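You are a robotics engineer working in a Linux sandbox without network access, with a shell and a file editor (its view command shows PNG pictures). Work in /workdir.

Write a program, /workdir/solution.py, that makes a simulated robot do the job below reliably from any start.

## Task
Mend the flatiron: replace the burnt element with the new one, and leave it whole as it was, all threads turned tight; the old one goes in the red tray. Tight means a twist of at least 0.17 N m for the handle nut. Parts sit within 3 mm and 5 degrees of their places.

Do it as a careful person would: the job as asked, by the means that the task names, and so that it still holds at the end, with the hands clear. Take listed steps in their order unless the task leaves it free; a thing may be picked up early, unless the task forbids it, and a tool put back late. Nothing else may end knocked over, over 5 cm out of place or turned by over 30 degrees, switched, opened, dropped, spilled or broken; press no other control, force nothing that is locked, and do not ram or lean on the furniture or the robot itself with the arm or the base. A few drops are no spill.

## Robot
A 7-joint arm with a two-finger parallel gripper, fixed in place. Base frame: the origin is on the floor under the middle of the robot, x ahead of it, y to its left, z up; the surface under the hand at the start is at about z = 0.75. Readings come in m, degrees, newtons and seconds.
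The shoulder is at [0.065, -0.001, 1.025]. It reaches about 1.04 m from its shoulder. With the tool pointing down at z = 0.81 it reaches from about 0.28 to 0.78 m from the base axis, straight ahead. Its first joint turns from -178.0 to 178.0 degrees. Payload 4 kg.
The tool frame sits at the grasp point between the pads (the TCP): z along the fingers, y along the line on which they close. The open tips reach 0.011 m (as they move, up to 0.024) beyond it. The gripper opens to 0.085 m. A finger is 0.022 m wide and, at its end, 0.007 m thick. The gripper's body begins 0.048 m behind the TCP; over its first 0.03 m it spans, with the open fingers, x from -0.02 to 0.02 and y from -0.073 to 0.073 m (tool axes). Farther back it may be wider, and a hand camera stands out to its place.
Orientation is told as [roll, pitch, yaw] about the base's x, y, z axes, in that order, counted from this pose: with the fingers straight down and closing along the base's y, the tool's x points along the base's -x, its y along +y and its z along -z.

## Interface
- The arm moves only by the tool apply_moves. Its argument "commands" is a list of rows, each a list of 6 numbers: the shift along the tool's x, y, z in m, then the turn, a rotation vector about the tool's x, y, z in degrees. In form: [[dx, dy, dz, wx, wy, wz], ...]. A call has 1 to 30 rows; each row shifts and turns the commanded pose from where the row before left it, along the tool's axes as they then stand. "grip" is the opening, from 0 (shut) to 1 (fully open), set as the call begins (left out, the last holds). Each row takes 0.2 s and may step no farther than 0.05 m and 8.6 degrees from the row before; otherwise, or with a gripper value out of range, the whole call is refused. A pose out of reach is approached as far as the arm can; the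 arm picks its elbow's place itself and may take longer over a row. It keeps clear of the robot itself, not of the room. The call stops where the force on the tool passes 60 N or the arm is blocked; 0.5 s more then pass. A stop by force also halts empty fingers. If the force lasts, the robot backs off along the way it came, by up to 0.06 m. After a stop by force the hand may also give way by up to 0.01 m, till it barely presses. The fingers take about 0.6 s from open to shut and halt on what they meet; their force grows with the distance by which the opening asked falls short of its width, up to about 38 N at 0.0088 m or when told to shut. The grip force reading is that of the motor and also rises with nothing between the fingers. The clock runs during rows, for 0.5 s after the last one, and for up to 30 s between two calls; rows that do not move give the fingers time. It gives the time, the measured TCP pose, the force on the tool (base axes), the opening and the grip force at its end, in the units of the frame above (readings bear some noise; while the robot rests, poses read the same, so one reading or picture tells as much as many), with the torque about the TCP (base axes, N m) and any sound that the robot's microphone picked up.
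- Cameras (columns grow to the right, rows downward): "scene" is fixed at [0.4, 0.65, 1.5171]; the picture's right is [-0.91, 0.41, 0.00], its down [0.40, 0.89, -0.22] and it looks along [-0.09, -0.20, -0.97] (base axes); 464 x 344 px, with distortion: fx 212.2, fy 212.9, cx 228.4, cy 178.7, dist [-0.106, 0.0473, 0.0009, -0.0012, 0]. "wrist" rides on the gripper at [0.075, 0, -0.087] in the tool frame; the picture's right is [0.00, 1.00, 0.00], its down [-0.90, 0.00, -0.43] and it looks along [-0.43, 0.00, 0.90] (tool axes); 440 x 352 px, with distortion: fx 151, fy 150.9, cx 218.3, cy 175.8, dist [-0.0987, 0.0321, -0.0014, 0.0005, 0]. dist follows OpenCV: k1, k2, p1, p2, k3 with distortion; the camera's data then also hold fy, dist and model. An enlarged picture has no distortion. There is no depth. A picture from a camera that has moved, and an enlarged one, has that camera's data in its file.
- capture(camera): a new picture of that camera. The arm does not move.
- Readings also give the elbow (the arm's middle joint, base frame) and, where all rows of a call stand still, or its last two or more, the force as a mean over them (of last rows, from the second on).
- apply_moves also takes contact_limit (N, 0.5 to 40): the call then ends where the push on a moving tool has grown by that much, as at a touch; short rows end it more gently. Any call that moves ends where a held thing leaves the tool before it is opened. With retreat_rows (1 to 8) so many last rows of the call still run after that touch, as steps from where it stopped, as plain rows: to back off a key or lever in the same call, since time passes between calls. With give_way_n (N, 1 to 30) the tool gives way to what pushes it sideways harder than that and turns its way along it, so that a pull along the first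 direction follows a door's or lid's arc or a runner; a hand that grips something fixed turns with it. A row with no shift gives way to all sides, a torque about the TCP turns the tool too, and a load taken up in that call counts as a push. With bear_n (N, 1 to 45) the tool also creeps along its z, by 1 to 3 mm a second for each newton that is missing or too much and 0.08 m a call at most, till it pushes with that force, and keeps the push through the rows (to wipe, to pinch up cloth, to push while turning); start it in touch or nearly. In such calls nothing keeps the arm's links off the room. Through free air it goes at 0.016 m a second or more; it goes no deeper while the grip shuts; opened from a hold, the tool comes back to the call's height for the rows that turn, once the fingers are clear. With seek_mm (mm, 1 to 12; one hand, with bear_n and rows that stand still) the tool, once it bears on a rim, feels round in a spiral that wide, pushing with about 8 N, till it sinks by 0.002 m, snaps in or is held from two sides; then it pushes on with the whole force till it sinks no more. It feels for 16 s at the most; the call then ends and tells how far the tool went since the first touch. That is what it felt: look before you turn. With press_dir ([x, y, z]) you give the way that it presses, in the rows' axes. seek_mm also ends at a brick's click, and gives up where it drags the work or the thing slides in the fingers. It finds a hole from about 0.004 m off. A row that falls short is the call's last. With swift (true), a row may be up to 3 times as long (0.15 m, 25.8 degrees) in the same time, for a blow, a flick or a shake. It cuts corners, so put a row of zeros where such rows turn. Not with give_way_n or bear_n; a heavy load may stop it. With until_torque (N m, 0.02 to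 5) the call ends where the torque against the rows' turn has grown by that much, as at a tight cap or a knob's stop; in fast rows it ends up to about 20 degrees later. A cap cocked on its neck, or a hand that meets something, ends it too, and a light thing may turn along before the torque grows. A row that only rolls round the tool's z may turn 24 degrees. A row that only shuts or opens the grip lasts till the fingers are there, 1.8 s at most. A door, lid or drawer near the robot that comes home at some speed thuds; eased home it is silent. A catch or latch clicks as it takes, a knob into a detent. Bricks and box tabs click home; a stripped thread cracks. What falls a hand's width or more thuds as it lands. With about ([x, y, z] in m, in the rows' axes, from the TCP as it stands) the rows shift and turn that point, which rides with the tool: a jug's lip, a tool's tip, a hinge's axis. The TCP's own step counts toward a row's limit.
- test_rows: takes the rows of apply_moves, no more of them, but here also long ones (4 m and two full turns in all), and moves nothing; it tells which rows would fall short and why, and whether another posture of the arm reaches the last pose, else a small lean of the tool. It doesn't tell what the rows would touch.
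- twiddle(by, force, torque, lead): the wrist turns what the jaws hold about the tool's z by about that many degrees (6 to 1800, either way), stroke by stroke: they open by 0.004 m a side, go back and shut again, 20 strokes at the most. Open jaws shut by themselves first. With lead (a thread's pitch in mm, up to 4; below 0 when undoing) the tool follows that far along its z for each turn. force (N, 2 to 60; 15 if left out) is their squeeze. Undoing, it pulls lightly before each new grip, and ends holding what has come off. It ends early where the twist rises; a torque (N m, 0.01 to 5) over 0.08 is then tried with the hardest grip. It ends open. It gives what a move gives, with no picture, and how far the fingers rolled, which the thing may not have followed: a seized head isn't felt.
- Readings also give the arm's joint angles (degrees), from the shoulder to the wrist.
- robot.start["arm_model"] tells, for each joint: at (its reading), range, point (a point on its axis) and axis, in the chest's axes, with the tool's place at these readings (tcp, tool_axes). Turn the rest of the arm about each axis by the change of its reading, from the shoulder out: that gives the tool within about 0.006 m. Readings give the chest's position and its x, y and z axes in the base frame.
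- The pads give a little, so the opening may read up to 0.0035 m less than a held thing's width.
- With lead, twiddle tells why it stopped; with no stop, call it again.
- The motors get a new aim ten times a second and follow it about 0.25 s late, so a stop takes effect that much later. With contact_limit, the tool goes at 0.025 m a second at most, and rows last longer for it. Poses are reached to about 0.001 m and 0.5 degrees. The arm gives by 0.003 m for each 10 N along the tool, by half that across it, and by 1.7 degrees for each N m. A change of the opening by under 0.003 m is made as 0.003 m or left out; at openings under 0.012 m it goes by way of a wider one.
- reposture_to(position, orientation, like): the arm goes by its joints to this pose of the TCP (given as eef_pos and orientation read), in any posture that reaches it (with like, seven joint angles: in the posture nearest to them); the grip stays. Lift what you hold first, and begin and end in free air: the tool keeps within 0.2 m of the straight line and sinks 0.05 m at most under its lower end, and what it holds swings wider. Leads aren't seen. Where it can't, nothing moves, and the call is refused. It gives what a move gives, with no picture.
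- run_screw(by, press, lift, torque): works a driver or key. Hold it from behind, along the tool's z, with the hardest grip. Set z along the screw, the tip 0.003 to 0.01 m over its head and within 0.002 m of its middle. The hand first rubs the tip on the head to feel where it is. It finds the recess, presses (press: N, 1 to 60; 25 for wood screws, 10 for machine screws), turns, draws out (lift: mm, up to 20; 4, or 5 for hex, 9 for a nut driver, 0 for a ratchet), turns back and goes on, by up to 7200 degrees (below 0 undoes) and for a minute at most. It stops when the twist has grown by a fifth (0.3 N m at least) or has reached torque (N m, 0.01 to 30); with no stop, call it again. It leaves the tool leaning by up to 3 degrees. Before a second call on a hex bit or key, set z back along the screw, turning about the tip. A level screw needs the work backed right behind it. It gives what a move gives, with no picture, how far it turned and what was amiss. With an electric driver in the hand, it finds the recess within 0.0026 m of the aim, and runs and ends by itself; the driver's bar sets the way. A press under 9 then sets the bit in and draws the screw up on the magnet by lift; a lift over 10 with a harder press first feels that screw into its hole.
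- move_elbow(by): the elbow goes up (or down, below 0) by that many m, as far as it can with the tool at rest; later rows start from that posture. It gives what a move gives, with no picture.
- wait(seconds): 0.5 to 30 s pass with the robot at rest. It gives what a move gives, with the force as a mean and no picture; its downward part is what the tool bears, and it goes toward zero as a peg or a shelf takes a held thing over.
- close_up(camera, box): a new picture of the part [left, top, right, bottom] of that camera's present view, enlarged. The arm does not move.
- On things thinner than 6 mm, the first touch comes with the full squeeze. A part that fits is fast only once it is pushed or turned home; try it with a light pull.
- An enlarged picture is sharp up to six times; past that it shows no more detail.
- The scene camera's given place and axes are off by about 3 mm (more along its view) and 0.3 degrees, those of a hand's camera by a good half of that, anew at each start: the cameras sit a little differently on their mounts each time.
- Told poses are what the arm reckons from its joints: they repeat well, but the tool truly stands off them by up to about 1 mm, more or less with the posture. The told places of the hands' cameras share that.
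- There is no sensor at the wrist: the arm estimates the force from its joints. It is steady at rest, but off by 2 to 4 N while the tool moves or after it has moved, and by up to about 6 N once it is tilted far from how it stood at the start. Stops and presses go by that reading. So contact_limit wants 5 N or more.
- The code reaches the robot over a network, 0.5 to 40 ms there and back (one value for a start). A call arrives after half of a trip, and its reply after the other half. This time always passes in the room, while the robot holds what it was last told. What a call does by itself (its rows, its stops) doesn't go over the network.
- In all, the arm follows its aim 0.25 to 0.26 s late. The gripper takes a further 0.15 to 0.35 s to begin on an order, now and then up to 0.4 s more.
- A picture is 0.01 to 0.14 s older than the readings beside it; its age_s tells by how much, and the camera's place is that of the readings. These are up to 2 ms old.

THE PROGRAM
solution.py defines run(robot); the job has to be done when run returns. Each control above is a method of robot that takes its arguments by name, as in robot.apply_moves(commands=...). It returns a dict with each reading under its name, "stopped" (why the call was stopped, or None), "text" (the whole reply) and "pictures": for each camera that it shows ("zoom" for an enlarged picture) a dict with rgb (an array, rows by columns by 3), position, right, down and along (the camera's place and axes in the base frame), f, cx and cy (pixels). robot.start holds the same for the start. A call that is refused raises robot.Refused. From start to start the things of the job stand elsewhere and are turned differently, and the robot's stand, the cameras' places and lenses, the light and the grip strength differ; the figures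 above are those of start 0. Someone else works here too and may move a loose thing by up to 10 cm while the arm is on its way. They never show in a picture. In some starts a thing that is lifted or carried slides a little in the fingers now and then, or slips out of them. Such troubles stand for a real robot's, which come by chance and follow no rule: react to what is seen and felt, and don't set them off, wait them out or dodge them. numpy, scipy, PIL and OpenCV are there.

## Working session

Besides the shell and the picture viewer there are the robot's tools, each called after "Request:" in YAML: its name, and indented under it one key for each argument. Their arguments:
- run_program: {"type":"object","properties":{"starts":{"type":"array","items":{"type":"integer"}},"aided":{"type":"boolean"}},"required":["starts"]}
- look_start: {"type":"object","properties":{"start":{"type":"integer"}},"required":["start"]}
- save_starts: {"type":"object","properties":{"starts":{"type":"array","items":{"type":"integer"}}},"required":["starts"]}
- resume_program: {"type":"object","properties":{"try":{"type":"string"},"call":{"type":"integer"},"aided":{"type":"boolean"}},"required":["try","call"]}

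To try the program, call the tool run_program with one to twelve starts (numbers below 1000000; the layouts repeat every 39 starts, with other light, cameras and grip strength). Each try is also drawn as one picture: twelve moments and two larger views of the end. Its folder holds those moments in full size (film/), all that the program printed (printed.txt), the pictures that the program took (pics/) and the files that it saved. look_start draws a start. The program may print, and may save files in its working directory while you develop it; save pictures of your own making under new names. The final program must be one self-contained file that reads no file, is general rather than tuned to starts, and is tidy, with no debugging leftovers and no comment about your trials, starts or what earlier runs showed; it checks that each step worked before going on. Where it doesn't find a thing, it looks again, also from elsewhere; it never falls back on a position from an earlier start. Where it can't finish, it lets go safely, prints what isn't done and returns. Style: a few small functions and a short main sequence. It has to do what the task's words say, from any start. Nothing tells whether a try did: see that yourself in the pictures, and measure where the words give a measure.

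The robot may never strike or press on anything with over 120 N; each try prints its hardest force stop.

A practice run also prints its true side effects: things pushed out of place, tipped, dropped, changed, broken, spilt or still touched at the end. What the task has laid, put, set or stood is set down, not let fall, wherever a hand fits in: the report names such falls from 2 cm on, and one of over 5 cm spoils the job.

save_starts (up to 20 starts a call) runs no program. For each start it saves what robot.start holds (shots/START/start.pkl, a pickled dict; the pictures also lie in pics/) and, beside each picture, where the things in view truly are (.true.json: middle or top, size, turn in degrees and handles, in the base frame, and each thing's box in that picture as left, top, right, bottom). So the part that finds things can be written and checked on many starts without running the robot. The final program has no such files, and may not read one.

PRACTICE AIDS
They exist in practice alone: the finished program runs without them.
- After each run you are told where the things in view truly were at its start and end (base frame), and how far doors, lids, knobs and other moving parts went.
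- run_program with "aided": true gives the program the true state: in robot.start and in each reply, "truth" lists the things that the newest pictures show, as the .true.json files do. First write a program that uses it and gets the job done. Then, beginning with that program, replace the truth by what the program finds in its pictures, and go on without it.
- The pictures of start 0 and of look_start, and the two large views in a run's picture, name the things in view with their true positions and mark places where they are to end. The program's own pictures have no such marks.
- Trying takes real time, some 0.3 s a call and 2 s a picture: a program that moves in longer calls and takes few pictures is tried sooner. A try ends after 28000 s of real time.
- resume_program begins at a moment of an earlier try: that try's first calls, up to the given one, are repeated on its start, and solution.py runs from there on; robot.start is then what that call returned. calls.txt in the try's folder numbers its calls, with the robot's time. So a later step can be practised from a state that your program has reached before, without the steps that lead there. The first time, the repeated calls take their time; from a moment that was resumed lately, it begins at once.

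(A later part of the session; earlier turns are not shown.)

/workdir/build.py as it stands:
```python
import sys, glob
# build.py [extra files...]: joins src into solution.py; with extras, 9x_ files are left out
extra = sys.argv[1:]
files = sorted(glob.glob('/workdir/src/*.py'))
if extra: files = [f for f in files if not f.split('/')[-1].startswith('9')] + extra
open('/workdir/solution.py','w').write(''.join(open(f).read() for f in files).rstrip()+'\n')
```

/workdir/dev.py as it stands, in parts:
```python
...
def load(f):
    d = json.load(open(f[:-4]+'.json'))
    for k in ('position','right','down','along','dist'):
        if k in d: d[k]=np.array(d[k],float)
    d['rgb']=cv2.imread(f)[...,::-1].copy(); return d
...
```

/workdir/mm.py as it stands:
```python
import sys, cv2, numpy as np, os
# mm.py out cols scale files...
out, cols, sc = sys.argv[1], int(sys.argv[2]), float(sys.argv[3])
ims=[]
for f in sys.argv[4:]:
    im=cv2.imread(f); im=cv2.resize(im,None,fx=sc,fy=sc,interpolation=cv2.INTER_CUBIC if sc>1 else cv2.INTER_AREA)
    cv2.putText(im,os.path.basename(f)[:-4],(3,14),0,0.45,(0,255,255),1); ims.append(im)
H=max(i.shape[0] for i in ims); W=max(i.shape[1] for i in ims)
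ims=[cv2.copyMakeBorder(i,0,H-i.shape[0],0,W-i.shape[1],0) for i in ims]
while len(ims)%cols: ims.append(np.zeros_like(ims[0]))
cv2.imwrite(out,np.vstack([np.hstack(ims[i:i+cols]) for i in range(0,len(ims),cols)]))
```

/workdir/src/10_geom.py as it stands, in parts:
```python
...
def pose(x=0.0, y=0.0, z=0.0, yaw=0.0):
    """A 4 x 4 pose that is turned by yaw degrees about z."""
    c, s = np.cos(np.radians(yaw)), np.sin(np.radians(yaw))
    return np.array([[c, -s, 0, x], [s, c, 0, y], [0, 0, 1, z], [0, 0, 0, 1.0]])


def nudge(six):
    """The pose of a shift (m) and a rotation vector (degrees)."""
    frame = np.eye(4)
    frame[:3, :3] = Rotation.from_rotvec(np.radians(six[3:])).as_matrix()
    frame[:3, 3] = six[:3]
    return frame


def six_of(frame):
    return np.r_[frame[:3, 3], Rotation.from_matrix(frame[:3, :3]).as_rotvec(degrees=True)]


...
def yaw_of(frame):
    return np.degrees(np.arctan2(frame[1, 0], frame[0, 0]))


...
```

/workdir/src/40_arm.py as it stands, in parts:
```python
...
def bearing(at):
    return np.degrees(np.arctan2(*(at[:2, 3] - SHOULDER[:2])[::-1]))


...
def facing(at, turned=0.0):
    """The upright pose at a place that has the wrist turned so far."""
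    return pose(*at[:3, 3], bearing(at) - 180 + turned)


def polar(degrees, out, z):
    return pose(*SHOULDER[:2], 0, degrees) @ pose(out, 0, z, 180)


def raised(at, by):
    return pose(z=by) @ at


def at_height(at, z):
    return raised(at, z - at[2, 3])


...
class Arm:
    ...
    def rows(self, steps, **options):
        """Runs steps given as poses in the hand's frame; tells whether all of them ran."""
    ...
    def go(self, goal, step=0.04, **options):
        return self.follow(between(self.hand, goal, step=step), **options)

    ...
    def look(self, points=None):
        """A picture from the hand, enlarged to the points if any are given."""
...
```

```bash
cd /workdir && python3 - <<'E'
import pickle
for s in range(39):
    d=pickle.load(open(f'shots/{s}/start.pkl','rb')); print(s,d['eef_pos'],d['joint angles'],d['elbow'], d['arm_model']['point'][0], d['chest position'])
E
python3 mm.py view/a.png 4 1 $(ls runs/015_start{3,8,13}/pics/*.png | grep -v 000_)
```

```text
0 [0.1269, 0.4418, 1.0291] [79.7, 20.0, -2.1, 85.0, 0.8, 75.0, 98.1] [0.091, 0.14, 1.4199] [0.06, 0.0, -0.1284] [-0.0001, -0.0001, 1.0247]
1 [0.4459, 0.0171, 1.0766] [126.0, -37.6, 82.8, 90.8, 37.4, 93.7, 137.8] [0.217, -0.197, 1.3621] [0.06, 0.0, -0.1284] [-0.0002, -0.0, 1.0247]
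2 [0.4557, 0.0264, 1.1149] [-43.0, 25.4, -73.8, 79.6, 24.4, 92.5, 152.0] [0.1811, -0.126, 1.4079] [0.06, 0.0, -0.1284] [-0.0001, -0.0001, 1.0248]
3 [0.028, 0.3752, 1.0675] [94.5, 9.4, -0.3, 92.1, 0.0, 78.5, 85.3] [0.0601, 0.0692, 1.44] [0.06, 0.0, -0.1284] [-0.0001, -0.0002, 1.0249]
4 [0.0416, 0.3744, 1.1148] [91.5, 8.2, -1.4, 84.9, 0.3, 86.7, 87.4] [0.0639, 0.0598, 1.4409] [0.06, 0.0, -0.1284] [0.0001, -0.0002, 1.0249]
5 [0.4593, -0.0272, 1.1026] [124.0, -42.0, 78.3, 84.2, 42.1, 102.1, 141.1] [0.2229, -0.2242, 1.3421] [0.06, 0.0, -0.1284] [0.0, -0.0, 1.0247]
6 [0.4597, -0.0057, 1.069] [127.2, -46.1, 76.9, 89.6, 45.3, 99.7, 133.9] [0.249, -0.2321, 1.321] [0.06, 0.0, -0.1284] [0.0, 0.0001, 1.0247]
7 [0.3523, 0.2282, 1.0991] [23.9, 8.7, -16.5, 87.6, 2.5, 84.1, 139.5] [0.1192, 0.0199, 1.4412] [0.06, 0.0, -0.1284] [0.0001, 0.0002, 1.025]
8 [0.2844, 0.3782, 1.0413] [57.5, 18.6, -2.3, 84.8, 0.7, 76.6, 120.1] [0.1371, 0.1099, 1.4239] [0.06, 0.0, -0.1284] [0.0, -0.0, 1.0248]
9 [0.4534, 0.3199, 1.0323] [33.9, 28.4, -8.5, 71.8, 4.0, 80.1, 137.9] [0.228, 0.1071, 1.3952] [0.06, 0.0, -0.1284] [-0.0001, -0.0001, 1.0247]
10 [0.4306, 0.1608, 1.1063] [-0.3, 14.9, -31.8, 80.4, 7.8, 86.8, 148.9] [0.1649, -0.0071, 1.432] [0.06, 0.0, -0.1284] [-0.0, -0.0, 1.0248]
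11 [0.0775, 0.3681, 1.1255] [85.9, 7.4, -1.4, 83.8, 0.2, 88.7, 92.8] [0.0689, 0.054, 1.4421] [0.06, 0.0, -0.1284] [0.0001, -0.0, 1.0246]
12 [0.0325, 0.4292, 1.0882] [93.7, 16.1, 0.3, 79.6, -0.1, 84.2, 86.6] [0.058, 0.1171, 1.4291] [0.06, 0.0, -0.1284] [0.0, 0.0002, 1.0248]
13 [0.2753, 0.3681, 1.1002] [59.4, 15.5, -0.1, 78.3, 0.0, 86.1, 120.4] [0.122, 0.0942, 1.4301] [0.06, 0.0, -0.1284] [0.0, 0.0001, 1.0248]
14 [0.3239, 0.3203, 1.039] [51.2, 15.3, 1.1, 89.9, -0.2, 74.8, 129.9] [0.1341, 0.0829, 1.431] [0.06, 0.0, -0.1284] [-0.0, 0.0001, 1.0248]
15 [0.4625, 0.2852, 1.0368] [28.0, 26.6, -11.8, 74.1, 5.3, 79.8, 140.5] [0.228, 0.083, 1.402] [0.06, 0.0, -0.1284] [0.0, -0.0, 1.0248]
16 [0.2504, 0.2805, 1.1306] [55.4, 3.4, -0.2, 87.5, 0.0, 89.2, 124.4] [0.0789, 0.0178, 1.4452] [0.06, 0.0, -0.1284] [-0.0001, 0.0001, 1.0248]
17 [0.338, 0.3118, 1.0888] [45.2, 14.6, -3.8, 81.6, 1.0, 83.8, 130.9] [0.138, 0.071, 1.4321] [0.06, 0.0, -0.1284] [-0.0, -0.0, 1.0248]
18 [0.4565, 0.2952, 1.028] [29.3, 27.0, -11.9, 75.2, 5.5, 78.3, 139.2] [0.228, 0.0879, 1.3999] [0.06, 0.0, -0.1284] [-0.0001, 0.0002, 1.0248]
19 [0.1565, 0.3926, 1.1197] [77.9, 12.3, 2.5, 78.9, -0.5, 88.8, 104.6] [0.0841, 0.087, 1.4359] [0.06, 0.0, -0.1284] [-0.0, 0.0, 1.0248]
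20 [0.4474, 0.1062, 1.1235] [-18.8, 17.4, -48.1, 77.5, 12.8, 90.6, 152.2] [0.1719, -0.046, 1.428] [0.06, 0.0, -0.1284] [0.0001, -0.0002, 1.0248]
21 [0.1418, 0.3484, 1.0889] [76.2, 6.4, -0.4, 91.8, 0.0, 81.8, 103.4] [0.0759, 0.0441, 1.4429] [0.06, 0.0, -0.1284] [-0.0001, 0.0, 1.0246]
22 [0.1106, 0.4462, 1.0284] [83.2, 20.2, -0.2, 84.9, 0.0, 74.8, 96.7] [0.0829, 0.1438, 1.4201] [0.06, 0.0, -0.1284] [-0.0001, -0.0001, 1.0247]
23 [0.2978, 0.3504, 1.1033] [58.7, 15.0, 4.3, 78.4, -1.2, 86.6, 125.5] [0.1209, 0.091, 1.4308] [0.06, 0.0, -0.1284] [-0.0001, 0.0001, 1.0248]
24 [0.2229, 0.303, 1.1277] [61.0, 4.1, -0.6, 87.3, 0.0, 88.7, 118.4] [0.079, 0.024, 1.4438] [0.06, 0.0, -0.1284] [0.0001, 0.0001, 1.0248]
25 [-0.0433, 0.3739, 1.0826] [82.8, 12.5, -28.4, 87.3, 6.0, 81.7, 68.4] [0.077, 0.0857, 1.4361] [0.06, 0.0, -0.1284] [0.0, -0.0001, 1.025]
26 [0.3161, 0.3227, 1.0991] [51.3, 13.5, -0.1, 81.1, 0.0, 85.4, 128.6] [0.126, 0.073, 1.434] [0.06, 0.0, -0.1284] [0.0001, -0.0, 1.025]
27 [0.5189, 0.1614, 1.0899] [-4.1, 29.6, -42.8, 66.5, 19.6, 90.8, 145.6] [0.2631, -0.0219, 1.393] [0.06, 0.0, -0.1284] [-0.0002, -0.0001, 1.0247]
28 [0.2374, 0.2918, 1.1071] [58.5, 3.9, 0.0, 91.2, 0.0, 85.0, 121.5] [0.079, 0.0211, 1.445] [0.06, 0.0, -0.1284] [-0.0, 0.0001, 1.0248]
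29 [0.4822, 0.2501, 1.0797] [17.6, 26.6, -22.4, 67.7, 9.9, 87.5, 141.8] [0.24, 0.051, 1.4021] [0.06, 0.0, -0.1284] [0.0001, -0.0001, 1.0247]
30 [0.5507, 0.1633, 1.0509] [-2.1, 34.0, -39.4, 65.9, 20.9, 86.7, 146.6] [0.292, -0.015, 1.3761] [0.06, 0.0, -0.1284] [-0.0002, -0.0001, 1.0247]
31 [0.0783, 0.3679, 1.1028] [85.4, 7.6, -1.9, 87.8, 0.3, 84.6, 92.7] [0.0699, 0.055, 1.442] [0.06, 0.0, -0.1284] [0.0, -0.0, 1.0247]
32 [0.483, 0.0736, 1.0438] [-29.9, 29.3, -63.7, 85.0, 26.3, 81.9, 145.5] [0.23, -0.1081, 1.3949] [0.06, 0.0, -0.1284] [-0.0001, -0.0, 1.0248]
33 [0.4507, 0.0918, 1.0569] [-30.8, 24.5, -65.1, 88.2, 22.5, 81.5, 144.2] [0.201, -0.0949, 1.4102] [0.06, 0.0, -0.1284] [-0.0001, 0.0, 1.0249]
34 [0.2594, 0.2723, 1.1162] [53.5, 3.1, -0.1, 90.4, 0.0, 86.4, 126.2] [0.0782, 0.0151, 1.445] [0.06, 0.0, -0.1284] [0.0, -0.0001, 1.0248]
35 [0.5119, 0.0073, 1.0575] [-36.3, 32.7, -65.2, 78.7, 29.4, 86.7, 153.2] [0.234, -0.1392, 1.3819] [0.06, 0.0, -0.1284] [0.0002, 0.0001, 1.0249]
36 [0.3935, 0.2181, 1.0866] [4.2, 15.5, -38.7, 84.5, 9.8, 83.4, 137.1] [0.1692, 0.0008, 1.4311] [0.06, 0.0, -0.1284] [0.0, -0.0001, 1.0249]
37 [0.2456, 0.3741, 1.0732] [61.7, 14.9, -2.4, 84.0, 0.6, 81.2, 116.0] [0.116, 0.093, 1.4309] [0.06, 0.0, -0.1284] [0.0001, 0.0002, 1.0249]
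38 [0.0525, 0.4569, 1.0423] [89.7, 20.8, -1.6, 81.4, 0.6, 77.8, 88.7] [0.066, 0.1488, 1.418] [0.06, 0.0, -0.1284] [0.0001, -0.0, 1.0247]
```

View /workdir/view/a.png

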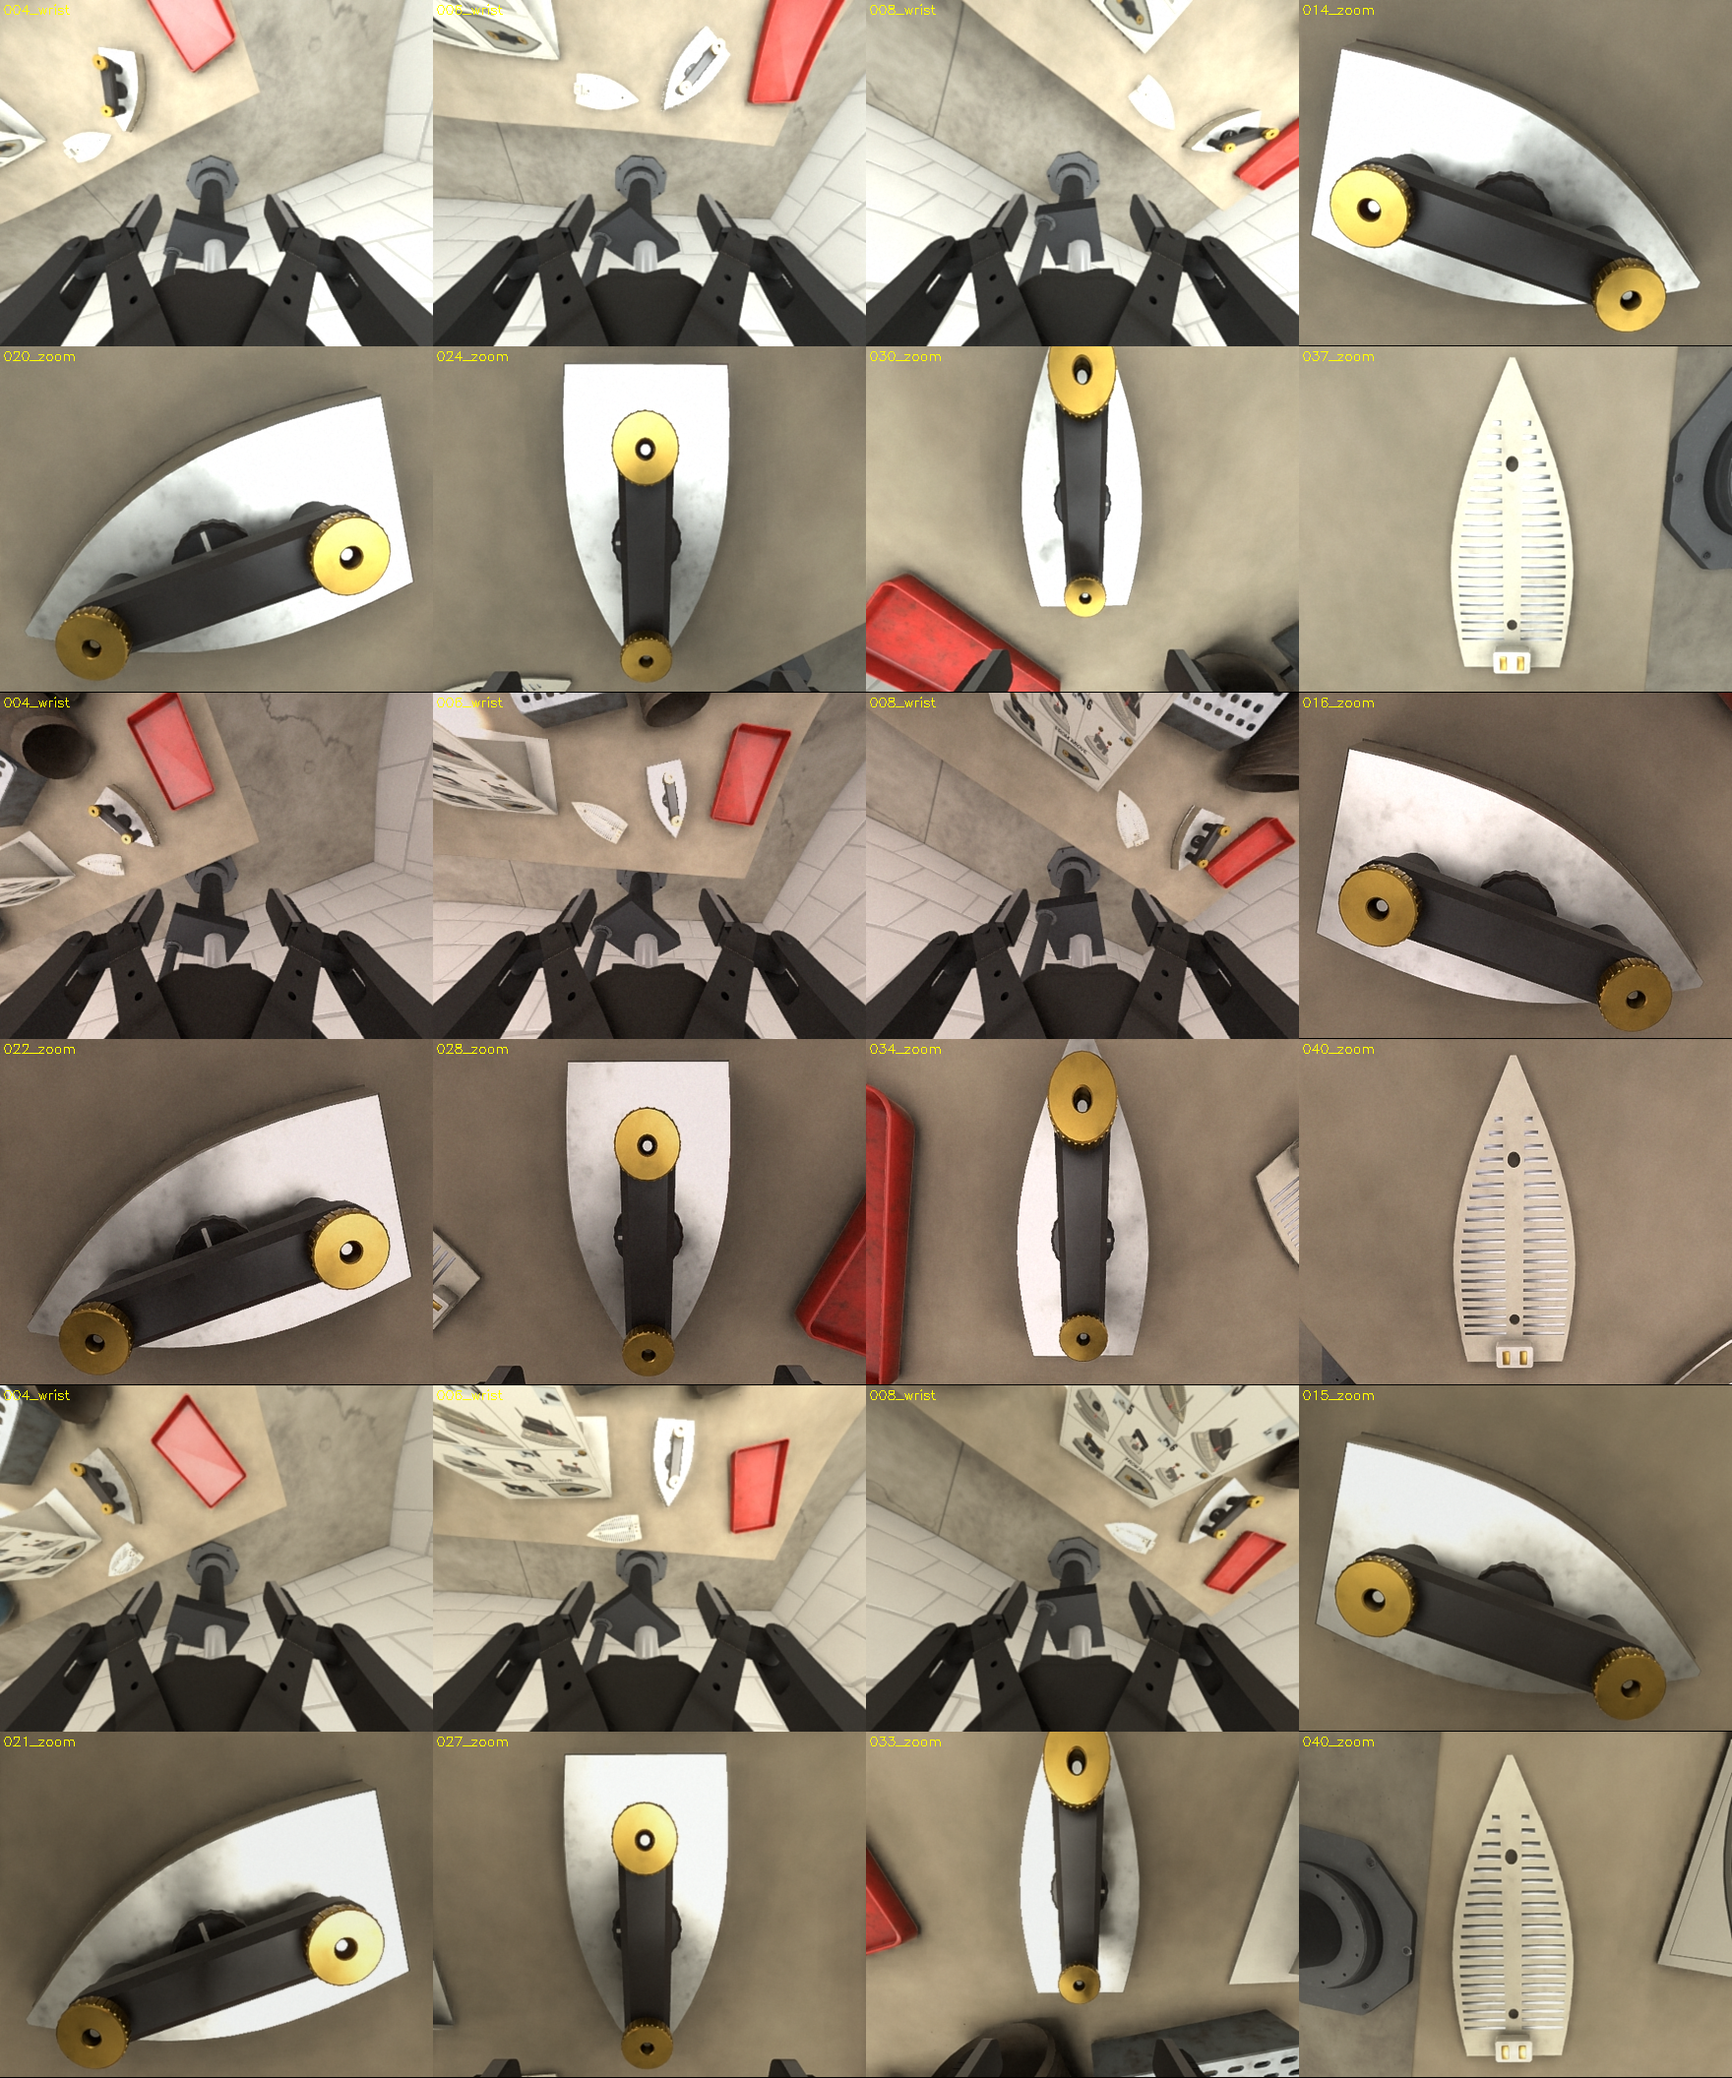

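```bash
cd /workdir && cat > exp/e2.py <<'E'
import pickle, time
def run(robot):
    arm = Arm(robot); T={}; data={}
    def err(goal): return ' '.join('%5.1f'%x for x in six_of(inv(goal)@arm.hand)*[1e3,1e3,1e3,1,1,1])
    def brief(tag, goal=None):
        r=arm.reading
        print(tag, r['clock'], r['joint angles'], '' if goal is None else err(goal), r['stopped'])
    arm.go(at_height(arm.hand,1.15))
    g=polar(bearing(arm.hand),0.45,1.15)
    try:
        arm.reading=robot.reposture_to(position=g[:3,3].tolist(),orientation=[0,0,float(yaw_of(g))],like=[float(bearing(g)),20,0,70,0,90,0]); brief('repo',g)
    except robot.Refused as e: print('refused',e)
    for az in (20,50,80):
        g=polar(az,0.53,1.15)@nudge(np.r_[0,0,0,0,12,0]); arm.go(g); brief('survey',g); arm.look()
    arm.go(polar(30,0.5,1.1)); arm.go(polar(-25,0.5,1.1))
    rr=[0.5,0.6,0.68][int(robot.start['eef_pos'][2]*1e4)%3]; print('r',rr)
    base=polar(-25,rr,0.885); arm.go(base)
    for tw in (150,170,179.5,0,-170,-179.5):
        g=facing(base,tw); arm.go(g); brief('tw %s'%tw,g)
        if abs(tw)>175:
            print(arm.reading['text'][:200].replace('\n',' | '))
            g=raised(g,-0.09); arm.go(g); brief('  down',g); g=raised(g,0.09); arm.go(g); brief('  up',g)
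    g=facing(base,20); arm.go(g); brief('back',g)
    for k in range(8):
        g=raised(g,-0.008); arm.rows([pose(z=-0.008)]); print('open loop',err(g))
    arm.go(raised(g,0.064)); g=raised(g,0.064)
    for k in range(8):
        g=raised(g,-0.008); arm.go(g); print('closed loop',err(g))
    g=arm.hand
    for k in range(8):
        arm.rows([pose(0.0004)]); print('x steps',err(g))
    for k in range(8):
        arm.rows([pose(0,0.0004)]); print('y steps',err(g))
    for k in range(3):
        arm.reading=robot.wait(seconds=1); print('wait',err(g))
E
python3 build.py exp/e2.py
```

```text
(no output)
```

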